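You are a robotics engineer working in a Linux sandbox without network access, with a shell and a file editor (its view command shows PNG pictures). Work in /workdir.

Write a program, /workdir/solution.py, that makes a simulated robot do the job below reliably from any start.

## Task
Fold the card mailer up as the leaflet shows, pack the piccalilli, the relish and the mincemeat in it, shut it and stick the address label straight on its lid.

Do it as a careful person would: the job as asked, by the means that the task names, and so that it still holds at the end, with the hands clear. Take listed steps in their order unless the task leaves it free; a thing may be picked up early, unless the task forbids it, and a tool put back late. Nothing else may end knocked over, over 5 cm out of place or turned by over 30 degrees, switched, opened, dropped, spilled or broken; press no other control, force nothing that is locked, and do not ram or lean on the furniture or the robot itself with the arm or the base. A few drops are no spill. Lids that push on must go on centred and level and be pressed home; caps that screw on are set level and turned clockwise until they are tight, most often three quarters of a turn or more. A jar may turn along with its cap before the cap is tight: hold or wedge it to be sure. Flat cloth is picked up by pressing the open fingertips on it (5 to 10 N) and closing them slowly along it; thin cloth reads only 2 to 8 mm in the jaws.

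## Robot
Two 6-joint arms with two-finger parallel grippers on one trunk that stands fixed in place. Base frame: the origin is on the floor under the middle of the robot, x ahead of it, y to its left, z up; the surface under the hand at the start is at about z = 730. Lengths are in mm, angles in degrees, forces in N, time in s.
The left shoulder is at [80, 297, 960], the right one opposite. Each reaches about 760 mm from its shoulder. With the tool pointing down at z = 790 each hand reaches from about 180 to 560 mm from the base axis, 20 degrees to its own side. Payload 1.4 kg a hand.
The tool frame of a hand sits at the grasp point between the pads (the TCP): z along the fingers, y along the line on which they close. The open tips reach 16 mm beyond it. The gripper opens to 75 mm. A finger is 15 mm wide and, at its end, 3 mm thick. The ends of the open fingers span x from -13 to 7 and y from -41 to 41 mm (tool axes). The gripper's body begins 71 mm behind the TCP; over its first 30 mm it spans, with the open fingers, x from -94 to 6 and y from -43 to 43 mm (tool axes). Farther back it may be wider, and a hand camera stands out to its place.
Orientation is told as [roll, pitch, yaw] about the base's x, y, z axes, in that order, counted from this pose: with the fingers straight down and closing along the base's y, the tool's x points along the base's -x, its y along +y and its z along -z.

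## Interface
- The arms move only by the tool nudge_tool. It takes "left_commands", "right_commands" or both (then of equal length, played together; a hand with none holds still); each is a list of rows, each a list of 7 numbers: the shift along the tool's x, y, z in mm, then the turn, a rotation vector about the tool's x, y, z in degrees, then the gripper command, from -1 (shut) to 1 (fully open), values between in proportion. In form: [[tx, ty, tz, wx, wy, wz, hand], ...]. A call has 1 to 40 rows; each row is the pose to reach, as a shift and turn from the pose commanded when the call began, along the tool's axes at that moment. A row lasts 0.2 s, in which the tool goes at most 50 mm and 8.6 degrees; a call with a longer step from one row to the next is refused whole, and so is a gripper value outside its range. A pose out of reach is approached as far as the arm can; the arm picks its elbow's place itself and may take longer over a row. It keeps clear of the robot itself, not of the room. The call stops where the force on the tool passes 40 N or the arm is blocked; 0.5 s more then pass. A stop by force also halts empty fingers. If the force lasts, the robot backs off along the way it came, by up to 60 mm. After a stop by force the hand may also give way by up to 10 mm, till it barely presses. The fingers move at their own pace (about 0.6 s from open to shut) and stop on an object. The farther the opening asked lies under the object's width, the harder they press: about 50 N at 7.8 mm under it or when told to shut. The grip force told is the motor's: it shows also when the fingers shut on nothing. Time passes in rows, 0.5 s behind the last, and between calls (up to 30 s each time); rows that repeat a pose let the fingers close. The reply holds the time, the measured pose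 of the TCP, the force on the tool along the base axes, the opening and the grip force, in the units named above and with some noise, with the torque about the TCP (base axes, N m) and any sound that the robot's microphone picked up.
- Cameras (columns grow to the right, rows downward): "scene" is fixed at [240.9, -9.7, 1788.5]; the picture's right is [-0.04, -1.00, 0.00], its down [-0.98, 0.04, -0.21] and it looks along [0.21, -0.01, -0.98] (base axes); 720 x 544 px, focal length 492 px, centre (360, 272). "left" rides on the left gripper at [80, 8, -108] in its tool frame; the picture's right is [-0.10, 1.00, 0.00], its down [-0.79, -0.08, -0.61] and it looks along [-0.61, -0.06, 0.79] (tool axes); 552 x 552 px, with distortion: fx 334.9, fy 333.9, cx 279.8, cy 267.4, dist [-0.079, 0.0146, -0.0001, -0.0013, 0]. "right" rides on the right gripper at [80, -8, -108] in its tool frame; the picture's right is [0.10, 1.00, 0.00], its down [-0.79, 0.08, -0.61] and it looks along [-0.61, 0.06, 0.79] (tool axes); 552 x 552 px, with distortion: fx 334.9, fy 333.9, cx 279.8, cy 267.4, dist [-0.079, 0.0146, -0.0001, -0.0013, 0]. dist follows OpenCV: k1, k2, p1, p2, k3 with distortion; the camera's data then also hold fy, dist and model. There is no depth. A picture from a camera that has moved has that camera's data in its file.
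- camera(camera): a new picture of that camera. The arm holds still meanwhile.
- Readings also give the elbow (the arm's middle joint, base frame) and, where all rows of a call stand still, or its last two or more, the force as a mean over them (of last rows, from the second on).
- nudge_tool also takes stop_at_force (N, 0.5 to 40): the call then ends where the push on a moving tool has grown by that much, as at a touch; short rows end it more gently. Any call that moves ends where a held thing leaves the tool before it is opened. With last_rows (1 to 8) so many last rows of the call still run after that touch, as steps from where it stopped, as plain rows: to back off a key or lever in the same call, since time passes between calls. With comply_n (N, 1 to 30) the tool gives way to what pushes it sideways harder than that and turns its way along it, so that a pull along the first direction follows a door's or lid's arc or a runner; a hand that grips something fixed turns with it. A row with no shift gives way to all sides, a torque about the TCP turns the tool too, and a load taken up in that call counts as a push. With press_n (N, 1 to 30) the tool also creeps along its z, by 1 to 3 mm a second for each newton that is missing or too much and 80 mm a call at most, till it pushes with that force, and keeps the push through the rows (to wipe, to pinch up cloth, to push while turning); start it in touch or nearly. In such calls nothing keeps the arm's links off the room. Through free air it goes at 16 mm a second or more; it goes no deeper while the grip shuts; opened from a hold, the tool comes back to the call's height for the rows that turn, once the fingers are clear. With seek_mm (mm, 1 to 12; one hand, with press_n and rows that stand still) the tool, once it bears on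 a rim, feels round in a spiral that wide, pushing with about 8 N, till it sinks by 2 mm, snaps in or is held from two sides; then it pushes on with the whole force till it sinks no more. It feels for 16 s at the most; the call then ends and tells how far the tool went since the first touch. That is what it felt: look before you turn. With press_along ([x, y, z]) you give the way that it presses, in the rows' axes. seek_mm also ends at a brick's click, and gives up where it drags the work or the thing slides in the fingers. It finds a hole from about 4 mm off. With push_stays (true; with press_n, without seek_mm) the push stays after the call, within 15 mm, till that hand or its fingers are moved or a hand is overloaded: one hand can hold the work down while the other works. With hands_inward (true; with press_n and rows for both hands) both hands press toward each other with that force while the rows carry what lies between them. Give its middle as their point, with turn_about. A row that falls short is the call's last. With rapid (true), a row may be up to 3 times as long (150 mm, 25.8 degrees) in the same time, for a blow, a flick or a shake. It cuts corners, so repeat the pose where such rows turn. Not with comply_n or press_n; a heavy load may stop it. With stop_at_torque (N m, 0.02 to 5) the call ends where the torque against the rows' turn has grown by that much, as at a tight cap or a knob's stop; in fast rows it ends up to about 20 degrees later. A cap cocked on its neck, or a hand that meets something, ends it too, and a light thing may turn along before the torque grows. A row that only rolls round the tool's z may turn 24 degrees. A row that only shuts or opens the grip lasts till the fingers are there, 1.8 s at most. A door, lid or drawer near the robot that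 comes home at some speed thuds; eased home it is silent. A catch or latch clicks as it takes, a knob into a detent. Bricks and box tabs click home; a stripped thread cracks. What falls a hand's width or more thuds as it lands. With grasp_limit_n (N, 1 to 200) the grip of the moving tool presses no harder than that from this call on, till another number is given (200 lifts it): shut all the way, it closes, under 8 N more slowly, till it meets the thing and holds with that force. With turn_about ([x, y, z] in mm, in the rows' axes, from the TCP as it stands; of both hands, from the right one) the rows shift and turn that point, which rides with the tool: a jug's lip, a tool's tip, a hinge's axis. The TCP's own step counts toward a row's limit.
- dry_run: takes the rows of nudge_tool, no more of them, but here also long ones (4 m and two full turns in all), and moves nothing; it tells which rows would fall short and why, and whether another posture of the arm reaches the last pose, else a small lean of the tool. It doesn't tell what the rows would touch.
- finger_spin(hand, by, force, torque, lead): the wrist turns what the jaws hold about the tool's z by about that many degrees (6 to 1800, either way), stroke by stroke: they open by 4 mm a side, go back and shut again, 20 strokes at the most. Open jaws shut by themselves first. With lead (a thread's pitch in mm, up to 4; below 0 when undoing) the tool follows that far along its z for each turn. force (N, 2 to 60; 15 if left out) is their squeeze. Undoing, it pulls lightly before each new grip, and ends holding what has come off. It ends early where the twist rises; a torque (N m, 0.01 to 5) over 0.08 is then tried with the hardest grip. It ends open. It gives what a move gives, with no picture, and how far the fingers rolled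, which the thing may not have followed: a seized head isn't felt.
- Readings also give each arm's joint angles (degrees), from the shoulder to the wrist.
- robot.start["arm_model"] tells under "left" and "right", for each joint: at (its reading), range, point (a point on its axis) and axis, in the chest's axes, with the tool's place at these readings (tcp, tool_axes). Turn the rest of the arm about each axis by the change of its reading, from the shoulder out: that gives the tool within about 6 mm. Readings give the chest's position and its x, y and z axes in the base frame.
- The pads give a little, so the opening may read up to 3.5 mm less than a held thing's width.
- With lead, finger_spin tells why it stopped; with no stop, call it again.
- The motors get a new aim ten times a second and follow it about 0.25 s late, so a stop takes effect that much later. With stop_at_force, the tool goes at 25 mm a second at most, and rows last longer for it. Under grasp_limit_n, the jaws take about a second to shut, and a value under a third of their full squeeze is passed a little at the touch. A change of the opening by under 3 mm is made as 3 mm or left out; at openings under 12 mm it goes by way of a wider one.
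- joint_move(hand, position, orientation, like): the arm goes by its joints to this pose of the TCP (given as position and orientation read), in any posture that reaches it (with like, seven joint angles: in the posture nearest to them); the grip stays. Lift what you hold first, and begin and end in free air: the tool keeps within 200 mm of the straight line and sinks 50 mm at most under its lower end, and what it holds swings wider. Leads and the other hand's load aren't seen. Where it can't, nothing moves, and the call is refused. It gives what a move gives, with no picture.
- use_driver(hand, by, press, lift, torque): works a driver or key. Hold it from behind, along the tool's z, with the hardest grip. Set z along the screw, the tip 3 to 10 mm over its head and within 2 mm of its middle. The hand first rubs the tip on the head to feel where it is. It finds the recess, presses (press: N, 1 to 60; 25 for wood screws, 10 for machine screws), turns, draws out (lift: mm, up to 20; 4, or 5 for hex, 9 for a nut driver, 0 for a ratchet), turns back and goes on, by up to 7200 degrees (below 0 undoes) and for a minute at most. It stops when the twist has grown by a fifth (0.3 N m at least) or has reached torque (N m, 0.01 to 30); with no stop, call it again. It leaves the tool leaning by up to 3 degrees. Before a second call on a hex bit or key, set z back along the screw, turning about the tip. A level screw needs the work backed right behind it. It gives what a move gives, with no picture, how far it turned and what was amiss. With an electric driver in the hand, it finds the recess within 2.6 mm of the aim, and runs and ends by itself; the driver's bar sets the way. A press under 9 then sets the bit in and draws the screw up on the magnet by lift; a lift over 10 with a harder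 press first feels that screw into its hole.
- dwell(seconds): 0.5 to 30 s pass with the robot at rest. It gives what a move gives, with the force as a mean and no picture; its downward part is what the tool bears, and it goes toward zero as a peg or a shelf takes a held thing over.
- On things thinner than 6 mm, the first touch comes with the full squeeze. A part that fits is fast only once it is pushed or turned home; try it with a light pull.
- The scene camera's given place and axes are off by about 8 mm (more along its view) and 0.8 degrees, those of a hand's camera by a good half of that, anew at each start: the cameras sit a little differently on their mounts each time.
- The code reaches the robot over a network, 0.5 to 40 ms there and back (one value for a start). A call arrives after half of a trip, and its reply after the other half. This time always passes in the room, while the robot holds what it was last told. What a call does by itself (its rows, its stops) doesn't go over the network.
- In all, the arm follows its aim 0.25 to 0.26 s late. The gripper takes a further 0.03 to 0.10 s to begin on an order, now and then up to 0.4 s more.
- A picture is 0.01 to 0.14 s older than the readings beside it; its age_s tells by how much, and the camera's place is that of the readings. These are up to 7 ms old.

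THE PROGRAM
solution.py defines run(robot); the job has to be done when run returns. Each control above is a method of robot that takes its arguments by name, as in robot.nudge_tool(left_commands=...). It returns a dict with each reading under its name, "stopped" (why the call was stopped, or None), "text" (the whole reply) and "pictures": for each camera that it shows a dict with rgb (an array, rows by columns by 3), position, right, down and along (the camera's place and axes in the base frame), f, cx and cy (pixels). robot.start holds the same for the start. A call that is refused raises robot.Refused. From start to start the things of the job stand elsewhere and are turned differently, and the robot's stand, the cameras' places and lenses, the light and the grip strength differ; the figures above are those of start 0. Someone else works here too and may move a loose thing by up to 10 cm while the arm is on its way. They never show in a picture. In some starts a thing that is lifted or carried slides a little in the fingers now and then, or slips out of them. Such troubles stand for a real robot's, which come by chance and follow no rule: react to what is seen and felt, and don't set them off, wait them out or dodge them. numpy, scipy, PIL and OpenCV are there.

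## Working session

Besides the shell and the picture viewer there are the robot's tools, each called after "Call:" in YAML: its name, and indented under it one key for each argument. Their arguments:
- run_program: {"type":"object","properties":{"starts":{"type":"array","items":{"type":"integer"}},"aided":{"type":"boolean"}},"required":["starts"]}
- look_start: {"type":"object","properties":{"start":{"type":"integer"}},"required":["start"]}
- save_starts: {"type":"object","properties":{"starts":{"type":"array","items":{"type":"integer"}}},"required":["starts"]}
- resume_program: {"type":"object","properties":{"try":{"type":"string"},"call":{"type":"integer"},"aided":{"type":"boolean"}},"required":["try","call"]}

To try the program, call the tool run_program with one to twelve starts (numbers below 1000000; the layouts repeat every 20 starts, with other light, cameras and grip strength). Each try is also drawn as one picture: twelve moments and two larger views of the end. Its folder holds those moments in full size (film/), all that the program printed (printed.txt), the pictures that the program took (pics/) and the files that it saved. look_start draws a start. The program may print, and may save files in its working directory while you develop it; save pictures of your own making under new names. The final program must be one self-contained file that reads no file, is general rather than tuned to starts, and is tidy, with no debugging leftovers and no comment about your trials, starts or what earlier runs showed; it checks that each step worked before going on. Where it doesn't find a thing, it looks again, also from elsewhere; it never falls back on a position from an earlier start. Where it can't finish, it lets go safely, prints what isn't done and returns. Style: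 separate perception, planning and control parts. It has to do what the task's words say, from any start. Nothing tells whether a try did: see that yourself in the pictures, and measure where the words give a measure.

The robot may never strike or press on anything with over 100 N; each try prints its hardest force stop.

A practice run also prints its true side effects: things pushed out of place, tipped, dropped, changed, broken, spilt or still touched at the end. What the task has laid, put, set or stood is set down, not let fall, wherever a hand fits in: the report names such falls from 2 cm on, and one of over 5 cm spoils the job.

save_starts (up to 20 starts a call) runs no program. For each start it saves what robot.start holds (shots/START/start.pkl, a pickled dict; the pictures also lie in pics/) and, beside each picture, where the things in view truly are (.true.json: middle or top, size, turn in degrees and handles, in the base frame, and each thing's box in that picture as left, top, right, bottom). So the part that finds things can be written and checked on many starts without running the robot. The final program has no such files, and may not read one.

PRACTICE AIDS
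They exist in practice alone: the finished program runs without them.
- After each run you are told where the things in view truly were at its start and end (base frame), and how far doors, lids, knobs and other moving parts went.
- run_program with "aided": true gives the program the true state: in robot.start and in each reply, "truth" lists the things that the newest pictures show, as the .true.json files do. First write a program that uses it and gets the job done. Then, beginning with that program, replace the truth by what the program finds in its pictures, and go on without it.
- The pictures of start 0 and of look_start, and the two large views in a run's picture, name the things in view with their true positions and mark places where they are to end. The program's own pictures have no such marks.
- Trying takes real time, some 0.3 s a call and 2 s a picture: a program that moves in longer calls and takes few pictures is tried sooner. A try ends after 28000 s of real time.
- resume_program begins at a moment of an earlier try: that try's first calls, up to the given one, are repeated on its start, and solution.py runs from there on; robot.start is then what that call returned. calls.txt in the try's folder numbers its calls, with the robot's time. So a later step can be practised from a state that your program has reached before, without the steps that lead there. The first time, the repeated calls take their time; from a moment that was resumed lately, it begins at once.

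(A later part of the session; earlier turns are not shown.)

```bash
cd /workdir && cat src/e_job.py
```

```text
# ======================================================================
# The job
# ======================================================================

class Bench:
    """What is known of the things on the table, and the looks and moves that all steps share."""

    def __init__(self, robot):
        self.rig = Rig(robot)
        self.left, self.right = self.rig.left, self.rig.right
        self.mailer = self.board = self.feeder = self.label = self.grip_offset = self.carried = None
        self.last_step = self.last_roll = None
        self.jars, self.upset, self.handy = {}, set(), set()
        self.idle, self.tries = {self.left, self.right}, Counter()

    # ------------------------------------------------------------------ looking

    def park(self, *arms):
        self.rig.play({arm: by_joints(arm, arm.wanted, park_pose(arm)) for arm in arms})

    def spot_blank(self):
        """Roughly where the flat blank lies, by the fixed camera or else by those of the hands."""
        def search(view):
            return find_blank(view, CARD_Z, (370, -50), 280, np.arange(-30, 30.1, 2))

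        found = [search(self.rig.look_at_scene())]
        for arm in (self.left, self.right):
            if max(score for _, score in found) < 0.35:
                self.rig.travel(arm, viewpoint(vec(400, -50, CARD_Z), 420, -60 * arm.side, 55))
                found.append(search(self.rig.look(arm)))
                self.park(arm)
        blank, score = max(found, key=lambda f: f[1])
        trace_note("blank", [f[1] for f in found])
        if score < 0.15:
            raise Trouble("the flat mailer is nowhere to be seen")
        return blank

    def sight_blank(self, arm, blank):
        """Takes pictures of the blank from many sides for the hand's calibration."""
        views = []
        arm.cal.forget()
        arm.wanted = arm.pose
        for tool in survey_poses(arm, blank):
            self.rig.travel(arm, tool)
            views.append(self.rig.look(arm))
            arm.cal.add(views[-1], arm.q, arm.lead, blank)
        ends = [finger_tip(views, arm.cal.given_mount, end) for end in Calibration.FINGER_ENDS]
        if all(end is not None for end in ends):
            arm.cal.ends = (views[0], np.array(ends))
        self.park(arm)

    def survey(self):
        """Finds the blank, and learns from it where the hands and their cameras truly are."""
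        arms = (self.left, self.right)
        self.park(*arms)
        for _ in range(3):
            blank = self.spot_blank()
            for arm in arms:
                self.sight_blank(arm, blank)
            if not all(arm.cal.sightings for arm in arms):
                continue
            blank = calibrate([arm.cal for arm in arms], blank)
            for arm in arms:
                arm.wanted = arm.pose
            trace_note("agreeing", [arm.cal.agreeing(blank) for arm in arms])
            if all(arm.cal.agreeing(blank) >= 9 for arm in arms):
                self.mailer = Mailer(blank)
                return
        raise Trouble("the pictures of the flat mailer do not agree")

    def look_down(self, arm, aim, distance, headings=range(-90, 91, 15)):
        self.go(arm, view_from_above(arm, aim, distance, self.room(), headings), 75)
        self.idle.add(arm)
        return self.rig.look(arm)

    def look_round(self, spots):
        return [self.look_down(self.nearer_arm(spot), spot, 400) for spot in spots]

    def look_everywhere(self):
        return self.look_round(apply(self.board.frame, [(x, y, 0) for y in (-400, -180, 400, 200, 0) for x in (-120, 150)]))

    def explore(self):
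        """Finds the board, the label and the jars."""
        views = self.look_round([self.mailer.point("base", x, y, 0) for y in (-320, 320) for x in (0, 190)])
        self.board = find_board(views, self.mailer.place)
        if not (self.see_label(views) or self.see_label(self.look_everywhere())):
            raise Trouble("the label is nowhere to be seen")
        for name in JARS:
            self.see_jar(views, name)
        for name in set(JARS) - set(self.jars):
            self.locate(name)

    def see_label(self, views):
        label = find_label(views, FEEDER_Z)
        if label is not None:
            self.label, self.feeder = label, Block(label, (-8, 113), (-60, 58), (BOARD_Z - FEEDER_Z, 0))
        return label is not None

    def jar_pose(self, name):
        return self.jars[name] if name in self.jars else self.mailer.place @ pose(None, (*self.mailer.contents[name], 0))

    def see_jar(self, views, name, fallen=False, worst=np.inf, moved=None):
        """Notes where a jar is, and whether it is packed there, if the pictures show it well enough and within this
        range of distances from where it was; returns the misfit."""
        jar, misfit = find_jar(views, name, self.board, self.feeder, self.mailer, fallen)
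        if misfit < worst and (not moved or moved[0] <= np.linalg.norm((jar - self.jar_pose(name))[:3, 3]) < moved[1]):
            within = inverse(self.mailer.place) @ jar
            contents = dict(self.mailer.without(name).contents)
            self.jars[name] = jar
            if all(is_locked(self.mailer, side) for side in SIDES) and well_packed(name, within):
                contents[name] = within[:2, 3]
                del self.jars[name]
                self.upset.discard(name)
            self.mailer = self.mailer.filled(contents)
        return misfit

    def locate(self, name):
        """Looks for a jar where it was last seen, else everywhere; and from two more sides if it does not stand plainly."""
        def close_look(*headings):
            place = apply(self.jars[name], JAR_GRIP)
            return self.look_down(self.nearer_arm(place), place, 300, *headings)

        views = [close_look()] if name in self.jars else []
        misfit = self.see_jar(views, name)
        if misfit == np.inf and self.see_jar(self.look_everywhere(), name) == np.inf:
            raise Trouble(f"the {name} is nowhere to be seen")
        if name in self.jars and (misfit > 5 or name in self.upset):
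            views += [close_look(range(-120, -29, 15)), close_look(range(15, 121, 15))]
            self.see_jar(views, name, fallen=self.tries[self.last_step] < 8)

    def watch(self, arms):
        """Pictures of the mailer from these hands."""
        goals = {arm: watch_pose(arm, self.mailer) for arm in arms}
        for arm in sorted(goals, key=lambda arm: -self.elbow_room(arm, goals[arm])):
            if np.linalg.norm(untwist(inverse(arm.wanted) @ goals[arm])) > 25:
                self.go(arm, goals[arm], 75)
            self.idle.add(arm)
        return [self.rig.look(arm) for arm in arms]

    def observe(self, expected=None, arms=None):
        """Sees how the mailer lies, and whether its creases have the angles expected."""
        before = self.mailer.moved(flat_pose(*self.mailer.place[:2, 3], yaw_of(self.mailer.place), CARD_Z))
        self.mailer = before.bent(expected or {})
        for _ in range(3):
            views = self.watch(arms or (self.left, self.right))
            if self.see_mailer(views, before):
                break
        else:
            raise Trouble("the mailer cannot be made out")
        for name in list(self.jars):
            self.see_jar(views, name, worst=5, moved=(50, np.inf))

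    def see_mailer(self, views, before):
        fit = MailerFit(views, self.board)
        found = fit.find([self.mailer, before.moved(self.mailer.place)])
        plain = fit.agreement(found) > 0.6
        trace_fit(fit.agreement(found))
        self.mailer = found if plain else self.mailer.moved(found.place)
        return plain

    # ------------------------------------------------------------------ moving and holding

    def things(self):
        """Points on the loose jars, the label's feeder and the leaflet behind the board."""
        points = [apply(jar, JAR_POINTS) for jar in self.jars.values()] + [np.zeros((0, 3))]
        if self.board is not None:
            foot = self.board.frame @ pose(turn(Y, 30), (self.board.half[0] + 26) * X)
            points.append(Block(foot, (0, 10), (-230, 230), (0, 290)).edges(20))
        if self.feeder is not None:
            points.append(self.feeder.edges(12))
        return np.vstack(points)

    def room(self):
        return Room([self.mailer], self.things())

    def nearer_arm(self, point):
        return self.left if point[1] > -60 else self.right

    def stance(self, arm):
        return Stance(arm, arm.straining(arm.wanted, arm.push), arm.opening)

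    def elbow_room(self, arm, *tools):
        return arms_margin(arm, np.array(tools), 75.0, self.stance(self.rig.other(arm))).min()

    def make_room(self, arm, *tools):
        """Stows the other arm if it stands idle in the way."""
        if self.rig.other(arm) in self.idle and self.elbow_room(arm, *tools) < 12:
            self.stow(self.rig.other(arm))

    def go(self, arm, goal, width, load=0.0):
        """Moves a hand through free air; a load is the radius of what it holds."""
        goal = off_platform(goal, width, 18)
        self.idle.discard(arm)
        self.make_room(arm, goal)
        for _ in range(3):
            path = plan_route(arm, goal, width, self.room(), self.stance(self.rig.other(arm)), load)
            arm.opening, arm.trim = arm.opening if load else width, np.zeros(6)
            if self.rig.play({arm: path}, rest=1) or np.linalg.norm(untwist(inverse(arm.wanted) @ goal)) < 12:
                arm.unsure |= np.linalg.norm(arm.lag / arm.FRICTION) > 5.5
                return
            self.rig.move(arm, shifted(arm.wanted, vec(12, 8 * arm.side, 12)))
        raise Trouble(f"the {arm.hand} hand is held up on its way")

    def stow(self, arm):
        self.go(arm, park_pose(arm), arm.opening)
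        self.idle.add(arm)

    def stroke(self, arm, touches, turns=ANY_WAY, **ways):
        return Stroke(arm, touches, turns, self.things(), **ways)

    def plan_hold(self, strokes, holds):
        """The pose of the hand that holds the mailer down, and the poses of the other hand's strokes beside it."""
        holder = self.rig.other(strokes[0].arm)
        holder.tip = fingertip(0, 0)
        room = Room([touch.mailer for stroke in strokes for touch in stroke.touches], self.things())
        best = (np.inf, None, None)
        for hold, cost in holding_poses(holder, holds, room):
            if cost < best[0]:
                stance = Stance(holder, holder.straining(hold, -holds.force * Z), holds.width)
                paths, costs = zip(*(stroke.best(stance) for stroke in strokes))
                best = min(best, (cost + sum(costs), hold, paths), key=lambda plan: plan[0])
        if best[1] is None:
            raise Trouble("there is no room for both hands at the mailer")
        trace_plan(holder, best[0], [best[1]], *best[2])
        return best[1:]

    def hold(self, arm, tool, force, width=0.0):
        arm.tip = fingertip(0, 0)
        self.go(arm, shifted(tool, 22 * Z), width)
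        self.rig.drive(arm, [shifted(tool, 5 * Z)], [0 * Z])
        self.rig.settle(arm, 1.5)
        self.rig.drive(arm, [tool, tool], [-Z, -force * Z])
        trace(self, arm, "hold")

    def let_go(self, arm, away=25 * Z):
        arm.trim = np.zeros(6)
        self.rig.drive(arm, [arm.wanted, shifted(arm.wanted, away)], [0 * Z, 0 * Z], rest=0)

    def reach(self, arm, touches, tools, step=12.0):
        """Moves a finger through these touches."""
        arm.tip, arm.opening = fingertip(touches[-1].width, touches[-1].finger, touches[-1].depth), touches[-1].width
        self.rig.drive(arm, tools, [t.push for t in touches], step)

    def sweep(self, arm, touches, tools, step=9.0):
        """Pushes a panel through these touches, as hard as it takes to keep to the way."""
        for touch, tool in zip(touches, tools):
            self.reach(arm, [touch], [tool], step)
            trace(self, arm, " s")
            if np.linalg.norm(arm.miss) > 2:
                arm.insist()

    def set_crease(self, arm, seconds):
        """Holds a fold for a while, so that it springs back less."""
        self.rig.drive(arm, [arm.wanted], [arm.push])
        self.rig.note(self.rig.robot.dwell(seconds=seconds))
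        trace(self, arm, "set")

    def back_off(self, arm, tools, step=18.0):
        """Leaves the work through these poses, shunning the platform; upward, if that way is barred."""
        arm.trim = np.zeros(6)
        tools = [off_platform(tool, arm.opening, 24) for tool in tools]
        if not self.rig.drive(arm, tools, np.zeros((len(tools), 3)), step, rest=0):
            self.rig.move(arm, shifted(arm.wanted, vec(10, 0, max(tools[-1][2, 3] - arm.wanted[2, 3], 10))))

    def release(self, arm, width, back):
        """Opens the fingers, wider than what they hold in any case, and draws them back."""
        self.rig.grip(arm, min(max(width, round(arm.width) + 14), 75), rows=1, grasp_limit_n=200)
        self.back_off(arm, [drawn_back(arm.wanted, back / 2), drawn_back(arm.wanted, back)])

    # ------------------------------------------------------------------ moving the mailer

    def push_blank(self):
        """Pushes the flat blank away by its front edge, with the open fingertips lightly on the board."""
        mailer = self.mailer
        arm, by = self.nearer_arm(mailer.place[:3, 3]), (NEAREST_X + 10 - mailer.place[0, 3]) * X
        arm.tip = vec(-8, 0, 16)
        tools = np.array([mailer.place @ pose(axes, vec(-114, 0, -THICK) - axes @ arm.tip)
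                          for axes in postures([0], range(0, 51, 5), [180])])
        tool = tools[(strain(arm, tools, 70.0, self.room()) + 0.1 * lean_of(tools[:, :3, :3])).argmin()]
        trace_plan(arm, strain(arm, tools, 70.0, self.room()).min(), [tool])
        self.go(arm, shifted(tool, vec(8, 0, 18)), 70)
        self.rig.drive(arm, [shifted(tool, 8 * Z), tool, shifted(tool, by + 10 * X)], [0 * Z, -3 * Z, 2 * X - 3 * Z], 6, rest=3)
        trace(self, arm, "pushed")
        self.let_go(arm, vec(-8, 0, 3))
        self.let_go(arm)
        self.mailer = mailer.moved(shifted(mailer.place, by))
        self.observe()

    def take_wall(self, arm, tool):
        """Grips a wall; the front wall comes upright thereby."""
        mailer = self.mailer
        arm.tip = fingertip(0, 0)
        astride = shifted(tool, mailer.direction("base", -X) * 24 * math.cos(math.radians(mailer.angles["front wall"])))
        self.go(arm, drawn_back(astride, 55), 28 if mailer.contents else 56)
        self.rig.drive(arm, [astride], [0 * Z])
        self.rig.move(arm, tool, width=20, step=4)
        self.rig.grip(arm, 0, grasp_limit_n=32)
        along = unit(np.cross(Z, tool[:3, 1]))
        self.mailer, self.grip_offset = mailer.bent({"front wall": 90}), along * (arm.miss @ along)
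        trace(self, arm, "took")

    def drift(self, holder):
        """How far the mailer has gone from its place with the hand that grips it."""
        return (holder.miss - self.grip_offset) * (1, 1, 0)
< truncated lines 307-682 >
...elf.go(arm, shifted(beside, 24 * Z), 42, 33)
            self.check_held(arm, name)
            rig.move(arm, shifted(beside, OVER_WALL), shifted(place, OVER_WALL))
        else:
            self.go(arm, shifted(place, OVER_WALL), 42, 33)
        rig.settle(arm)
        self.check_held(arm, name)
        rig.creep(arm, [shifted(place, height * Z) for height in (76, 60, 45, 28, 12)])
        self.check_held(arm, name)
        if arm.at[2] - place[2, 3] > 26:
            self.back_off(arm, [shifted(place, OVER_WALL)])
            self.observe(arms=[rig.other(arm)])
            self.upset |= set(mailer.contents)
            raise Trouble(f"the {name} meets something on its way down")
        place = shifted(place, mailer.direction("base", Y) * (JAR_SLOTS[name][1] - slot[1]))
        rig.creep(arm, [shifted(place, 5 * Z)])
        self.set_jar_down(arm, place)
        self.jars[name], view = goal, rig.look(arm)
        for each in [name, *mailer.contents]:
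            self.see_jar([view], each, worst=12, moved=(0, 100))
        self.upset |= {name, *mailer.contents} & set(self.jars)
        self.observe()

    # ------------------------------------------------------------------ shutting

    def twist(self, arm, tools):
        """Grips a flap, folds it through these poses, and lets it go half way back."""
        rig = self.rig
        arm.tip = fingertip(0, 0)
        self.go(arm, drawn_back(tools[0], 45), 48)
        rig.move(arm, tools[0], step=12)
        rig.settle(arm, 2)
        rig.grip(arm, 0)
        trace(self, arm, "gripped")
        rig.drive(arm, tools[1:], np.zeros((len(tools) - 1, 3)), rest=4)
        trace(self, arm, "twisted")
        self.back_off(arm, tools[-2:1:-1])
        self.release(arm, 30, 45)
        trace(self, arm, "off")

    def fold_wing(self, side):
        arm, name = self.rig.arms[side], side + " lid wing"
        holder = self.rig.other(arm)
        there = self.mailer.moved(packing_place(self.board, -42) if side == "left" else SHUTTING_PLACE)
        strokes = [self.stroke(arm, *wing_plough(there, side), upright=0, turning=6)]
        if there.angles[name] < 40:
            shapes = [there.bent({name: angle}) for angle in np.linspace(max(there.angles[name], 16), 114, 6)]
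            strokes.append(Twist(arm, name, there, shapes, self.things()))
        paths = self.bring(holder, there, strokes, ["front", "side"], 14)
        self.carry(holder, there.place, 14)
        self.observe(arms=[arm])
        tools, *twisting = [[self.mailer.frames["lid"] @ inverse(there.frames["lid"]) @ tool for tool in path] for path in paths]
        if twisting:
            self.twist(arm, *twisting)
            self.mailer = self.mailer.bent({name: 58})
        self.go(arm, drawn_back(tools[0], 15), 36)
        self.sweep(arm, strokes[0].touches, tools)
        self.rig.move(arm, shifted(tools[-1], self.mailer.direction("lid", -4 * Z)), width=19.5, rest=4)
        self.set_crease(arm, 3)
        self.rig.move(arm, shifted(arm.wanted, self.mailer.direction("lid", 15 * Z)), width=70, step=5, rest=1)
        self.release(arm, 70, 85)
        trace(self, arm, "off")
        self.put_down(holder)
        self.observe({name: 90})

    def fold_tuck(self):
        arm, holder, mailer = self.right, self.left, self.mailer
        shapes = [mailer.bent({"lid": lid, "tuck flap": tuck})
                  for lid, tuck in np.linspace((mailer.angles["lid"], max(mailer.angles["tuck flap"], 16)), (-42, 108), 6)]
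        hold, (tools,) = self.plan_hold([Twist(arm, "tuck flap", mailer, shapes, self.things())], by_rim(mailer, "left", 14))
        self.hold(holder, hold, 14)
        self.twist(arm, tools)
        self.let_go(holder)
        self.observe({"tuck flap": 57})

    def open_lid(self):
        """Swings a lid back that has not gone in."""
        arm, holder, touches = self.right, self.left, opening_stroke(self.mailer, -1)
        hold, (tools,) = self.plan_hold([self.stroke(arm, touches, turning=30)], by_rim(self.mailer, "left", 16))
        self.go(arm, drawn_back(tools[0], 50), 60)
        self.hold(holder, hold, 16)
        self.sweep(arm, touches, tools)
        self.set_crease(arm, 3)
        self.back_off(arm, tools[-2:-5:-1] + [drawn_back(tools[-4], 55)])
        self.let_go(holder)
        self.observe({"lid": -20})

    def shut(self):
        arm, holder, mailer = self.right, self.left, self.mailer
        limp = mailer.angles["tuck flap"] > 60 or self.tries["shut the lid"] > 1
        stroke = self.stroke(arm, *shutting_stroke(mailer, -20, 1, limp), turning=22)
        hold, (tools,) = self.plan_hold([stroke], by_rim(mailer, "left", 16))
        touches, last, across = stroke.touches, -len(SHUTTING), mailer.direction("base", Y)
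        self.go(arm, shifted(tools[0], 30 * Z), 36)
        self.hold(holder, hold, 16)
        self.reach(arm, touches[:1], tools[:1])
        self.rig.settle(arm, 2)
        for touch, tool in zip(touches[1:last], tools[1:last]):
            self.sweep(arm, [touch], [shifted(tool, across * np.clip((arm.at - touch.point) @ across, -8, 8))])
        for touch, tool in zip(touches[last:], tools[last:]):
            self.reach(arm, [touch], [tool], 6)
            trace(self, arm, " down")
        self.rig.drive(arm, tools[-1:], [-14 * Z], rest=4)
        self.set_crease(arm, 5)
        self.let_go(arm)
        self.let_go(holder)
        self.observe({"lid": 90, "tuck flap": 90})

    # ------------------------------------------------------------------ the label

    def take_label(self):
        rig, arm = self.rig, self.right
        grasp, back = shifted(self.label @ LABEL_GRASP, 4 * Z), self.label[:3, :3] @ -heading(LABEL_HEADING)
        arm.tip = fingertip(0, 0)
        self.go(arm, shifted(grasp, 50 * back), 44)
        rig.settle(arm)
        rig.creep(arm, [shifted(grasp, far * back) for far in (30, 14, 0)])
        rig.settle(arm, 3.5)
        trace(self, arm, "at")
        rig.grip(arm, 0)
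        rig.move(arm, shifted(grasp, vec(-5, 0, 45)), step=5)
        trace(self, arm, "got")

    def lay_label(self):
        """Lets the label lie loosely on the lid and between the fingers, and turns it till it is straight."""
        rig, arm, mailer = self.rig, self.right, self.mailer
        spot = mailer.point("base", *LABEL_SPOT + 5 * Z)
        laid = pose(mailer.place[:3, :3], spot) @ inverse(LABEL_SLIDE) @ LABEL_GRASP
        self.go(arm, shifted(laid, 45 * Z), 0, 40)
        rig.settle(arm)
        if not shows_label(*self.watch([self.left]), arm.pose @ LABEL_IN_HAND, mailer):
            raise Trouble("the label is not in the hand")
        for attempt in range(6):
            if attempt:
                rig.grip(arm, 0)
            rig.move(arm, laid, step=4)
            rig.grip(arm, 8)
            skew = self.see_loose_label(self.watch([self.left]), spot[2] + 3)
            if abs(skew) < 2.8 + 0.3 * attempt:
                return
            laid = about(spot, Z, -skew) @ laid

    def see_loose_label(self, views, z):
        """By how many degrees the label is turned against the mailer, as far as that can be seen."""
        label = find_label(views, z, loose=True)
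        trace_note("skew", None if label is None else untwist(inverse(self.mailer.place) @ label).round(1))
        return 0.0 if label is None else untwist(inverse(self.mailer.place) @ label)[5]

    def dab(self, arm, tools):
        for tool in tools:
            way = [arm.wanted, shifted(arm.wanted, 12 * Z), shifted(tool, 12 * Z), tool, tool]
            self.rig.drive(arm, way, [0 * Z] * 4 + [-10 * Z], rest=3)
            trace(self, arm, "dab")

    def stick_label(self):
        """One hand lays the label on the lid; the other presses it on, and holds it while the first draws out from under it."""
        arm, helper, mailer = self.right, self.left, self.mailer
        if self.tries["stick the label on"] > 1 and self.see_stuck_label():
            return
        if not (self.see_label([self.look_down(arm, self.label[:3, 3], 230)]) or self.see_label(self.look_everywhere())):
            raise Trouble("the label is not on its feeder")
        if self.is_labelled():
            return
        self.take_label()
        self.lay_label()
        self.hold(helper, *label_presses(mailer, (18, 25)), 8)
        self.rig.move(arm, shifted(arm.wanted, mailer.direction("base", 6 * Z - 34 * heading(30))), step=3)
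        self.stow(arm)
        self.dab(helper, label_presses(mailer, (0, 0), (-18, -28), (18, -28), (-18, 28)))
        self.let_go(helper)
        self.observe()
        if not self.see_stuck_label():
            raise Trouble("the label is not on the lid")

    def is_labelled(self):
        return np.linalg.norm((self.label - self.mailer.place)[:2, 3]) < 100

    def see_stuck_label(self):
        top = self.mailer.point("base", *LABEL_SPOT)
        label = find_label(self.watch([self.left]) + [self.look_down(self.right, top, 260)], top[2])
        if label is None or np.linalg.norm(label[:3, 3] - top) > 60:
            return False
        self.label = label
        trace_note("label", untwist(inverse(self.mailer.place) @ label).round(1))
        return True

    # ------------------------------------------------------------------ the order of the steps

    def wall_steps(self):
        """The steps that raise the front and back walls."""
        mailer, tries, place = self.mailer, self.tries, work_place(self.board, self.mailer)
        front, back = mailer.angles["front wall"], mailer.angles["back wall"]
        deeper = tries["fold the back wall"] < 3 and not (tries["lean the back wall"] or tries["fold the right ears"])
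        steps = [(f"move the {name} aside", back < 25 and in_the_way(jar[:3, 3], self.places()), self.move_aside, name)
                 for name, jar in self.jars.items()]
        away = astray(mailer.place, place, 1 + tries["draw the blank"] / 3)
        return steps + [
            ("push the blank", front < 6 and mailer.place[0, 3] < NEAREST_X, self.push_blank),
            ("raise the front edge", front < 6, self.raise_front_edge),
            ("raise the lid", back < 25, self.raise_lid),
            ("fold the front wall", front < (62 if back < 62 else 50), self.fold_front_wall),
            ("draw the blank", back < 62 and away, self.draw_mailer, place),
            ("fold the back wall", back < (86 if deeper else 58), self.fold_back_wall)]

    def side_steps(self):
        """The steps that close the tray's sides. A rolled wall whose tab has not clicked is pressed home again."""
        mailer, back = self.mailer, self.mailer.angles["back wall"]
        rolls = {side: self.tries[f"fold the {side} wall"] for side in ("right", "left")}
        loose = [side for side in rolls if not is_locked(mailer, side)]
        silent = [side for side in rolls if side not in loose and self.last_roll == (side, self.rig.clicks) and rolls[side] < 4]
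        righted = self.last_step == "right the back wall"
        upright_lid = len(loose) < 2 and not silent and abs(mailer.angles["lid"]) <= 15
        crowded = back > 85 and not self.tries["fold the right ears"] and self.tries["lean the back wall"] < 3
        steps = [("lean the back wall", crowded, self.lean_back, -36, {"back wall": 76})]
        steps += [(f"fold the {side} ears", self.open_ears(side), self.fold_ears, side) for side in loose]
        steps += [("right the back wall", back < 76 if righted else back < 87 or silent and loose, self.right_back_wall),
                  ("lean the lid back", upright_lid and self.jars, self.lean_back, -60, {"lid": -28})]
        loose.sort(key=lambda side: rolls[side] + max(mailer.angles[side + " lid wing"] - 10, 0) / 12)
        return steps + [(f"fold the {side} wall", True, self.fold_side, side) for side in silent + loose]

    def steps(self):
        """What is still to be done, in its order: the name and the action of each step."""
        mailer, angle, packing = self.mailer, self.mailer.angles, packing_place(self.board)
        shut = angle["lid"] > 82
        steps = self.wall_steps() + self.side_steps()
        steps += [("open the lid again", not shut and angle["lid"] > 15 and not is_tucked(mailer), self.open_lid),
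                  ("put the tray in place", self.jars and astray(mailer.place, packing, 3), self.draw_mailer, packing)]
        steps += [(f"pack the {name}", name not in mailer.contents, self.pack, name) for name in JARS]
        for side in SIDES:
            folds = self.tries[f"fold the {side} wing"]
            least = 180 if not folds else 90 if folds <= self.tries["open the lid again"] else 80
            steps.append((f"fold the {side} wing", not shut and angle[side + " lid wing"] < least, self.fold_wing, side))
        least = 44 if self.tries["fold the tuck flap"] else 180
        steps += [("fold the tuck flap", not shut and angle["tuck flap"] < least, self.fold_tuck),
                  ("shut the lid", not shut, self.shut),
                  ("stick the label on", not self.is_labelled(), self.stick_label)]
        return [(name, partial(*action)) for name, needed, *action in steps if needed]

    def retreat(self):
        """Puts back a jar that is being carried, lets go of the card and takes both hands off it."""
        for arm in {self.left, self.right} - self.idle:
            try:
                if self.carried and self.carried[0] is arm:
                    self.put_back(*self.carried)
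                else:
                    self.back_off(arm, [arm.wanted])
                    self.release(arm, 0, 45)
            except Exception as trouble:
                print(f"Could not draw back: {trouble}.")

    def work(self):
        """Does the first step that is still to be done, and again, till none is left or one keeps failing."""
        unsure = False
        while self.steps():
            name, action = ("look again", self.observe) if unsure else self.steps()[0]
            self.tries[name] += 1
            if self.tries[name] > (40 if unsure else 12):
                return
            try:
                trace_step(self, name)
                self.last_step = self.last_step if unsure else name
                action()
                unsure = False
            except Exception as trouble:
                trace_error(trouble)
                print(f"Could not {name}: {trouble}.")
                self.retreat()
                unsure = True

    def withdraw(self):
        for arm in (self.left, self.right):
            try:
                self.stow(arm)
            except Exception as trouble:
                print(f"Could not stow a hand: {trouble}.")


def run(robot):
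    job = Job(robot)
    try:
        job.survey()
        job.explore()
    except Exception as trouble:
        print(f"Nothing is done: {trouble}.")
        return
    job.work()
    job.withdraw()
    left = [name for name, _ in job.steps()]
    print("Not done: " + "; ".join(left) + "." if left else "The mailer is folded, packed, shut and labelled.")
```

```bash
cd /workdir && sed -n 305,690p src/e_job.py
```

```text
        """How far the mailer has gone from its place with the hand that grips it."""
        return (holder.miss - self.grip_offset) * (1, 1, 0)

    def carry(self, arm, place, force=0.0):
        """Moves the mailer, which this hand holds, to a place."""
        tool = place @ inverse(self.mailer.place) @ arm.wanted
        self.make_room(arm, tool)
        self.rig.drive(arm, [tool], [-force * Z], step=8, swing=2)
        self.mailer = self.mailer.moved(place)
        trace(self, arm, "carry")

    def grips(self, arm, there, walls, force):
        """Ways of holding the mailer by a wall at a new place, priced for taking it where it is."""
        holds = by_walls(there, arm.hand, walls, force)
        here = self.mailer.place @ inverse(there.place) @ holds.tools
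        room = Room([there.moved(self.mailer.place)], self.things())
        return holds._replace(prices=holds.prices + strain(arm, here, holds.width, room))

    def bring(self, holder, there, strokes, walls, force):
        """Takes the mailer by a wall to where these strokes are to be made; returns the poses for them."""
        hold, paths = self.plan_hold(strokes, self.grips(holder, there, walls, force))
        self.take_wall(holder, self.mailer.place @ inverse(there.place) @ hold)
        self.carry(holder, there.place)
        return paths

    def put_down(self, arm):
        """Lets go of a wall, once the hand no longer strains against it."""
        drift, arm.trim = self.drift(arm), np.zeros(6)
        self.rig.move(arm, shifted(arm.wanted, drift))
        self.mailer = self.mailer.moved(shifted(self.mailer.place, drift))
        self.release(arm, 28, 55)

    def draw_mailer(self, place):
        """Draws the mailer by a wall to a place that suits the arms."""
        there = self.mailer.bent({"front wall": 90}).moved(place)
        arm = self.nearer_arm(self.mailer.place[:3, 3])
        walls = ["front", "side"] if is_locked(there, arm.hand) else ["front"]
        for hold, cost in holding_poses(arm, self.grips(arm, there, walls, 0), Room([there], self.things()), 1):
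            trace_plan(arm, cost, [hold])
            self.take_wall(arm, self.mailer.place @ inverse(there.place) @ hold)
            self.carry(arm, there.place)
            arm.insist()
            self.carry(arm, there.place)
            self.put_down(arm)
        self.observe()


class Job(Bench):
    """The steps of the job. Each ends with a look at what it has done."""

    # ------------------------------------------------------------------ folding the tray

    def raise_front_edge(self):
        """Pinches the flat front wall between its edge and the floor, and rolls the hand to lift the edge."""
        rig, place, failed = self.rig, self.mailer.place, self.tries["raise the front edge"] - 1
        arm, y = edge_pinches((self.left, self.right), place, 26)[failed // 3]

        def tool(roll, x, z):
            return edge_pinch(arm, place, y, roll - 1.5 * (failed % 3), x, z)

        arm.tip = fingertip(75, arm.side)
        self.make_room(arm, tool(26, -37, 0))
        self.go(arm, tool(-2.5, -33, 25), 75)
        rig.move(arm, tool(-2.5, -33, 7), step=8)
        rig.settle(arm)
        rig.drive(arm, [tool(-2.5, -33, 0), tool(-3, -33, 0)], [0 * Z, -14 * Z], step=3)
        arm.tip = fingertip(67, arm.side)
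        rig.move(arm, tool(-3, -35, 0), width=67, push=-26 * Z)
        arm.tip = fingertip(65, arm.side)
        rig.move(arm, tool(-3, -37, 0), width=52, push=-26 * Z, grasp_limit_n=17, rest=5)
        trace(self, arm, "pinched")
        arm.tip = fingertip(arm.width, arm.side)
        rig.drive(arm, [tool(26, -37, 0)], [-26 * Z], swing=2)
        trace(self, arm, "rolled")
        rig.move(arm, tool(26, -35, 0), width=75, push=-14 * Z, grasp_limit_n=200)
        self.back_off(arm, [tool(26, -35, 0), tool(18, -35, 30)])
        self.observe({"front wall": 10})

    def raise_lid(self):
        """One hand presses the raised front edge down, which tips the lid up; the other goes under the lid."""
        arm, holder, mailer = self.right, self.left, self.mailer
        low, high = (tipped(mailer, angle).bent({"front wall": angle}) for angle in (5, mailer.angles["front wall"]))
        touches = [lid_touch(low, -1, 10, 0, (28, 3)), lid_touch(low, -1, 12, 0, (0, 3))]
        touches += back_wall_stroke(mailer, -1, (15, 30, 48, 66, 88))
        hold, (tools,) = self.plan_hold([self.stroke(arm, touches, turning=30)],
                                        pressing(mailer, "base", (-15, 5, 25), (0, 25, 50), 24))
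        press, _ = holding_poses(holder, pressing(high, "front wall", (-90,), (30,), 8), Room([high], self.things()), 1)[0]
        self.go(arm, shifted(tools[0], 12 * Z), 60)
        self.hold(holder, press, 8)
        self.reach(arm, touches[:2], tools[:2], 8)
        trace(self, arm, "under")
        self.let_go(holder)
        self.mailer = tipped(mailer, 5)
        self.hold(holder, hold, 24)
        self.mailer = mailer
        self.reach(arm, touches[2:], tools[2:])
        trace(self, arm, "raised")
        self.back_off(arm, tools[-2:2:-1] + [drawn_back(tools[3], 50)])
        self.let_go(holder)
        self.observe({"back wall": 45})

    def fold_front_wall(self):
        arm, holder, mailer = self.right, self.left, self.mailer
        touches = front_wall_stroke(mailer, -42, 1, 141)
        turns = gripping(mailer.direction("base", X), -Z, range(-32, 33, 8), (-5, -9))
        hold, (tools,) = self.plan_hold([self.stroke(arm, touches, turns, upright=0.008, turning=10)],
                                        pressing(mailer, "base", (12, 20), (25, 40, 55), 28))
        self.go(arm, shifted(tools[0], 25 * Z), 70)
        self.hold(holder, hold, 28)
        self.reach(arm, touches[:1], tools[:1], 8)
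        self.reach(arm, touches[1:2], tools[1:2], 6)
        self.reach(arm, touches[2:6], tools[2:6], 6)
        self.sweep(arm, touches[6:], tools[6:], 6)
        self.set_crease(arm, 10)
        self.back_off(arm, tools[-2:5:-1] + [shifted(tools[6], 40 * Z)])
        self.let_go(holder)
        self.observe({"front wall": 80})

    def fold_back_wall(self):
        arm, holder, mailer = self.right, self.left, self.mailer
        lifting = back_wall_stroke(mailer, -1, np.linspace(mailer.angles["back wall"] - 14, 125, 7))
        pushing = lid_push(mailer.bent({"back wall": 64}), (120, -62), min(151 + 3 * self.tries["fold the back wall"], 160))
        hold, (first, second) = self.plan_hold([self.stroke(arm, touches, turning=30) for touches in (lifting, pushing)],
                                               pressing(mailer, "left outer wall", (-20, 0), (160, 180), 28))
        self.go(arm, drawn_back(first[0], 50), 60)
        self.hold(holder, hold, 28)
        self.reach(arm, lifting[:4], first[:4])
        self.sweep(arm, lifting[4:], first[4:], 12)
        self.set_crease(arm, 4)
        self.back_off(arm, first[-2:1:-1] + [drawn_back(first[2], 55)])
        trace(self, arm, "off")
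        self.mailer = pushing[0].mailer
        self.go(arm, drawn_back(second[0], 40), 0)
        self.reach(arm, pushing[:1], second[:1])
        self.sweep(arm, pushing[1:-1], second[1:-1])
        arm.trim = np.zeros(6)
        for force in (8, 11, 14, *range(16, 24)):
            self.reach(arm, [pushing[-1]._replace(push=force * unit(pushing[-1].into - Z))], second[-1:])
            trace(self, arm, "deep")
            if arm.miss @ pushing[-1].into > 0:
                break
        self.back_off(arm, second[-2::-1] + [drawn_back(second[0], 40)])
        self.let_go(holder)
        self.observe({"back wall": 90, "left back ear": -18, "right back ear": -18})

    def open_ears(self, side):
        """The ears that stand out so far that the side wall would catch them; a back ear has to lie well in."""
        least = {"front": 60, "back": 83 if self.tries[f"fold the {side} ears"] < 4 else 60}
        flat = self.mailer.angles[side + " outer wall"] < 22
        return [end for end in least if flat and self.mailer.angles[f"{side} {end} ear"] < least[end]]

    def fold_ears(self, side):
        arm = self.rig.arms[side]
        holder, mailer = self.rig.other(arm), self.mailer
        ends = self.open_ears(side)
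        strokes = [ear_stroke(mailer, side, end, 155 if end == "back" else 150) for end in ends]
        holds = pressing(mailer, "base", (-20, 0, 20), holder.side * vec(0, 25, 50), 16)
        hold, paths = self.plan_hold([self.stroke(arm, touches) for touches in strokes], holds)
        self.hold(holder, hold, 16)
        for end, touches, tools in zip(ends, strokes, paths):
            self.go(arm, drawn_back(tools[0], 50), 44)
            self.reach(arm, touches[:1], tools[:1])
            self.reach(arm, touches[1:-2], tools[1:-2], 9)
            self.sweep(arm, touches[-2:], tools[-2:])
            self.set_crease(arm, 3)
            self.back_off(arm, tools[-2:-4:-1] + [drawn_back(tools[-3], 50)])
            trace(self, arm, "off")
            self.mailer = self.mailer.bent({f"{side} {end} ear": 88})
        self.let_go(holder)
        self.observe({f"{side} {end} ear": 85 for end in ends})

    def right_back_wall(self):
        """Pushes the back wall upright, so that its ears lie low enough for the side walls to go over them."""
        arm, holder, touches = self.right, self.left, lid_push(self.mailer, (135, -55), 98)
        hold, (tools,) = self.plan_hold([self.stroke(arm, touches)], pressing(self.mailer, "base", (-22, -8), (20, 45), 12))
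        self.hold(holder, hold, 12)
        self.go(arm, drawn_back(tools[0], 40), 0)
        self.reach(arm, touches[:1], tools[:1])
        self.sweep(arm, touches[1:], tools[1:])
        self.set_crease(arm, 4)
        self.back_off(arm, [tools[0], drawn_back(tools[0], 40)], 6)
        self.let_go(holder)
        self.observe({"back wall": 89})

    def side_strokes(self, side, mailer):
        arm = self.rig.arms[side]
        turns = gripping(mailer.direction("base", Y), -Z, range(-40, 41, 5), range(-56, 57, 4))
        return [self.stroke(arm, side_touches(mailer, side, -22, roll_steps(mailer, side)), turns, turning=22),
                self.stroke(arm, [wall_top_touch(mailer, side)])]

    def roll_side_wall(self, side, strokes, paths):
        """While the other hand holds the mailer, takes a side flap up, rolls it over the ears and presses it home."""
        arm = self.rig.arms[side]
        rig, holder, mailer, clicks = self.rig, self.rig.other(arm), self.mailer, self.rig.clicks
        (rolling, (top,)), (tools, (press,)) = (stroke.touches for stroke in strokes), paths
        if mailer.angles[side + " outer wall"] < 22:
            self.carry(holder, heeled(mailer, side, 8.5).place)
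        self.go(arm, drawn_back(tools[0], 55), rolling[0].width)
        self.reach(arm, rolling[:2], tools[:2])
        self.carry(holder, mailer.place, 4)
        drift = self.drift(holder)
        for touch, tool in zip(rolling[2:-1], tools[2:-1]):
            self.reach(arm, [touch], [shifted(tool, drift)], 8)
            trace(self, arm, " roll")
            if arm.width > touch.width + 8:
                raise Trouble("the flap is caught between the fingers")
            if np.linalg.norm(touch.push[:2]) > 1.5:
                arm.insist()
            else:
                arm.trim = arm.trim / 2
        arm.tip = fingertip(0, 0)
        self.lock_side_wall(arm, tools[-1], rolling[-1].width, clicks)
        self.release(arm, 30, 65)
        trace(self, arm, "released")
        self.mailer, press = rolled(self.mailer, side, 90, 180), shifted(press, self.drift(holder))
        self.go(arm, shifted(press, 12 * Z), top.width)
        rig.settle(arm)
        self.reach(arm, [top._replace(push=-2 * Z), top], [press] * 2, 6)
        trace(self, arm, "pressed")
        self.let_go(arm)

    def lock_side_wall(self, arm, tool, width, clicks):
        """Squeezes the rolled wall shut and strokes it downward, till its tab clicks into the floor."""
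        rig = self.rig
        for _ in range(3):
            pinch = shifted(tool, self.drift(rig.other(arm)))
            rig.move(arm, pinch, width=0, rest=5, grasp_limit_n=200)
            trace(self, arm, "squeeze")
            rig.grip(arm, width)
            if rig.clicks == clicks:
                rig.drive(arm, [shifted(pinch, 20 * Z), pinch] * 2, [3 * Z, -4 * Z] * 2, 5, rest=2)
                trace(self, arm, "rub")
            if rig.clicks > clicks:
                break

    def fold_side(self, side):
        """Folds a side wall while the other hand holds the mailer by the front wall, or by the other side wall."""
        arm, holder = self.rig.arms[side], self.rig.arms[other_side(side)]
        mailer, last = self.mailer.bent({"front wall": 90}), is_locked(self.mailer, holder.hand)
        place = packing_place(self.board) if last else work_place(self.board, mailer)
        there = mailer.moved(clear_of_jars(place, self.jars.values(), arm.side))
        strokes, self.last_roll = self.side_strokes(side, there), (side, self.rig.clicks)
        self.roll_side_wall(side, strokes, self.bring(holder, there, strokes, ["side" if last else "front"], 6))
        if last:
            self.go(arm, watch_pose(arm, self.mailer.moved(place)), 75)
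            self.idle.add(arm)
            self.carry(holder, place)
        self.put_down(holder)
        self.observe(side_angles(side, 90, 180))

    def lean_back(self, angle, expected):
        """Pushes the upright lid back, out of the hands' way. The back wall leans with it unless a side wall holds it."""
        arm, holder, touches = self.right, self.left, lid_back(self.mailer, angle)
        spots = ("base", (-22, -8), (20, 45)) if held_square(self.mailer) else ("left outer wall", (-20, 0), (160, 180))
        hold, (tools,) = self.plan_hold([self.stroke(arm, touches)], pressing(self.mailer, *spots, 14))
        self.hold(holder, hold, 14)
        self.go(arm, drawn_back(tools[0], 30), 0)
        self.sweep(arm, touches, tools)
        self.set_crease(arm, 2)
        self.back_off(arm, tools[-2:0:-1])
        self.let_go(holder)
        self.observe(expected)

    # ------------------------------------------------------------------ the jars

    def places(self):
        """Where the blank lies, and will lie while it is folded."""
        shapes = (self.mailer.bent(angles) for angles in ({}, {"back wall": 45}, {"front wall": 90, "back wall": 90}))
        return [self.mailer.place] + [work_place(self.board, shape) for shape in shapes]

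    def jar_moves(self, arm, name, goal):
        jar = self.jars.pop(name)
        room = self.room()
        self.jars[name] = jar
        pick, place, cost = jar_transfer(arm, jar, goal, room)
        trace_plan(arm, cost, [pick, place])
        return pick, place, cost

    def take_jar(self, arm, name, pick):
        """Grips a jar and lifts it a little; returns by how much it sits off the grasp point, in the tool's axes."""
        rig, planned = self.rig, self.jars[name]
        arm.tip = 0 * Z
        self.go(arm, drawn_back(pick, 65), 64)
        rig.settle(arm, 2)
        standing, view = planned[2, 2] > 0.7 and planned[2, 3] < CARD_Z + 20, rig.look(arm)
        lost = standing and self.see_jar([view], name, worst=25) == np.inf
        moved = apply(self.jars.get(name, planned), JAR_GRIP) - apply(planned, JAR_GRIP)
        sight = unit(planned[:3, 3] - view.pose[:3, 3])
        off = (moved - sight * (moved @ sight)) * (1, 1, 0)
        if lost or np.linalg.norm(moved) > 22 or np.linalg.norm(off) > 14:
            raise Trouble(f"the {name} is no longer where it was")
        pick = shifted(pick, off)
        rig.creep(arm, [drawn_back(pick, 40), drawn_back(pick, 18), pick])
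        rig.settle(arm, 3.5)
        rig.grip(arm, 0, grasp_limit_n=30)
        trace(self, arm, "gripped")
        off = -arm.miss @ pick[:3, :3] * (1, 0, 1)
        self.carried, self.mailer = (arm, pick, {name: self.jars.pop(name, planned)}), self.mailer.without(name)
        rig.move(arm, shifted(pick, (BOARD_Z + 18 - min(planned[2, 3], BOARD_Z)) * Z), step=8)
        self.check_held(arm, name)
        if arm.width < 39.3 and name not in self.upset:
            self.upset.add(name)
            raise Trouble(f"the {name} is gripped by its ends")
        return off

    def check_held(self, arm, name):
        if arm.width < 30:
            self.carried, self.jars[name] = None, pose(None, (*self.rig.last_stop(arm)[:2], BOARD_Z))
            self.upset.add(name)
            raise Trouble(f"the {name} is not in the hand")

    def set_jar_down(self, arm, place):
        self.rig.drive(arm, [place], [-3 * Z], 6, rest=3)
        trace(self, arm, "set")
        self.rig.grip(arm, 52, grasp_limit_n=200)
        self.carried = None
        self.back_off(arm, [shifted(place, 40 * Z), drawn_back(shifted(place, 40 * Z), 30)])

    def put_back(self, arm, pick, jar):
        try:
            self.go(arm, shifted(pick, 16 * Z), 42, 33)
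        except Trouble:
            self.rig.move(arm, shifted(arm.wanted, 40 * Z), shifted(pick, 70 * Z), shifted(pick, 16 * Z))
        self.jars.update(jar)
        self.set_jar_down(arm, pick)

    def move_aside(self, name):
        self.locate(name)
        self.stand_elsewhere(name)

    def stand_elsewhere(self, name):
        arm = self.nearer_arm(self.jars[name][:3, 3])
        goal = free_spot(arm, self.jars[name], self.board, self.places(), self.things())
        pick, place, cost = self.jar_moves(arm, name, goal)
        if not np.isfinite(cost):
            raise Trouble(f"the {name} is out of reach")
        place = place @ pose(None, -self.take_jar(arm, name, pick))
        self.go(arm, shifted(place, 16 * Z), 42, 33)
        self.check_held(arm, name)
        self.set_jar_down(arm, place)
        self.jars[name] = goal
        self.handy.add(name)
        self.idle.add(arm)
        self.see_jar([self.rig.look(arm)], name)

    def look_in(self, name):
        """Looks again at a jar that counts as packed; returns whether it is."""
        self.jars[name] = self.jar_pose(name)
        self.locate(name)
        return name not in self.jars

    def unpack(self, name):
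        """Takes a jar out of the tray where it leaves no room for another."""
        self.jars[name], self.mailer = self.jar_pose(name), self.mailer.without(name)
        self.stand_elsewhere(name)

    def pack(self, name):
        if not all(self.look_in(each) for each in self.upset & set(self.mailer.contents)):
            return
        self.locate(name)
        if name not in self.jars:
            return
        rig, arm, mailer = self.rig, self.nearer_arm(self.jars[name][:3, 3]), self.mailer
        slot = jar_slot(name, mailer.contents)
        goal = mailer.place @ pose(None, slot - arm.side * JAR_SHORTFALL * Y)
        pick, place, cost = self.jar_moves(arm, name, goal)
        gaps = {other: np.linalg.norm(spot - slot[:2]) for other, spot in jars_in(mailer, self.jars).items() if other != name}
        awkward = cost > 60 and not (gaps and name in self.handy and name not in jars_in(mailer, self.jars))
        if awkward or self.jars[name][2, 2] < 0.7 or over_edge(self.board, self.jars[name][:3, 3]):
            return self.stand_elsewhere(name)
        if cost > 60 or min(gaps.values(), default=np.inf) < 2 * JAR_RADIUS:
            self.handy.discard(name)
            return self.unpack(min(gaps, key=lambda other: (other in mailer.contents, gaps[other])))
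        self.make_room(arm, place, shifted(place, OVER_WALL))
        place = place @ pose(None, -self.take_jar(arm, name, pick))
        beside = shifted(place, mailer.direction("base", Y) * (arm.side * 140 - JAR_SLOTS[name][1]))
        if abs(apply(inverse(mailer.place), arm.at)[1]) > 200:
            self.go(arm, shifted(beside, 24 * Z), 42, 33)
            self.check_held(arm, name)
            rig.move(arm, shifted(beside, OVER_WALL), shifted(place, OVER_WALL))
        else:
            self.go(arm, shifted(place, OVER_WALL), 42, 33)
        rig.settle(arm)
        self.check_held(arm, name)
        rig.creep(arm, [shifted(place, height * Z) for height in (76, 60, 45, 28, 12)])
        self.check_held(arm, name)
```

```bash
cd /workdir && cat dev_solution.py dev_resume.py; cat sum.sh; ls runs | tail -16; cat runs/122_*start411/printed.txt | head -30; sed -n 425,470p runs/122_*start411/calls.txt | cut -c1-170
```

```text
import sys; sys.path.insert(0,'/workdir')
from x import *
def run(robot):
    HALT.add(('*',5)); finish(start(robot))
import sys; sys.path.insert(0,'/workdir')
from x import *
def run(robot):
    HALT.update({'open the lid again','stick the label on',('shut the lid',2)})
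    t=robot.start['time']
    for d in glob.glob('/workdir/runs/102_*'):
        for c,u in re.findall(r'STEP .* #(\d+) t=(\d+)',open(d+'/log.txt').read()):
            if abs(int(u)-t)<1.5:
                job=pickle.load(open(f'{d}/at{c}.pkl','rb'))[0]
                if np.abs(np.array(job.rig.reply['left_position'])-robot.start['left_position']).max()<1: return finish(restore(robot,102,int(c),d.split('start')[1]))
    print('no match')
# usage: sum.sh run
for d in /workdir/runs/$1_*; do echo ${d##*start} $(grep -E "NOTE label" $d/log.txt | sed 's/NOTE//') $(grep "JAR.* in " $d/log.txt | tail -3 | sed -E 's/ JAR #[0-9]+ (.)... in ([^ ]+) .*err ([-0-9]+,[-0-9]+).*/\1 \2(\3)/') $(sed -n '/STEP fold the tuck/,/STEP shut/p' $d/log.txt | grep SEE | head -1 | grep -oE "[lr]lw=[0-9]+") $(grep "^STEP" $d/log.txt | sed -E 's/STEP //; s/ #.*//' | sort | uniq -c | awk '$1>1' | tr -s ' ' | tr '\n' ';') $(grep -E "^END" $d/log.txt | grep -oE "\['.*'\]|\[\]" | head -1 | cut -c1-30) $(grep -E "^END" $d/log.txt | grep -oE "[0-9.]+\)" | tr -d ')'); done
120_start408
120_start409
121_start340
122_start410
122_start411
122_start412
122_start413
122_start414
122_start415
122_start416
122_start417
122_start418
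122_start419
123_start411
123_start416
123_start417
Could not pack the relish: the right hand is held up on its way.
Could not pack the relish: the right hand is held up on its way.
Could not pack the relish: the right hand is held up on its way.
Could not pack the mincemeat: the mincemeat meets something on its way down.
Could not pack the relish: the right hand is held up on its way.
Could not pack the relish: the right hand is held up on its way.
Not done: pack the relish; pack the mincemeat; fold the left wing; fold the right wing; fold the tuck flap; shut the lid; stick the label on.
425 947.3 s nudge_tool
426 952.7 s nudge_tool
427 955.9 s nudge_tool
428 957.0 s nudge_tool
429 958.1 s nudge_tool
430 959.2 s nudge_tool
431 960.3 s nudge_tool
432 961.4 s nudge_tool
433 962.6 s nudge_tool
434 963.7 s nudge_tool
435 965.0 s nudge_tool
436 969.9 s nudge_tool
437 970.6 s joint_move
438 971.8 s nudge_tool
439 973.1 s nudge_tool
440 973.9 s joint_move
441 975.0 s nudge_tool
442 980.2 s nudge_tool
443 981.0 s joint_move
444 982.1 s nudge_tool
445 988.8 s nudge_tool
446 990.5 s nudge_tool
447 993.0 s nudge_tool
448 994.6 s nudge_tool
449 995.3 s nudge_tool
450 996.0 s nudge_tool
451 997.3 s nudge_tool
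452 1001.5 s nudge_tool
453 1004.1 s nudge_tool
454 1004.1 s camera
455 1004.1 s camera
456 1009.0 s nudge_tool
457 1009.0 s camera
458 1015.8 s nudge_tool
459 1017.8 s nudge_tool
460 1017.8 s camera
461 1019.2 s nudge_tool
462 1020.5 s nudge_tool
463 1021.6 s nudge_tool
464 1022.7 s nudge_tool
465 1023.8 s nudge_tool
466 1024.9 s nudge_tool
467 1027.3 s nudge_tool
468 1028.8 s nudge_tool
469 1033.5 s nudge_tool
470 1036.7 s nudge_tool
```

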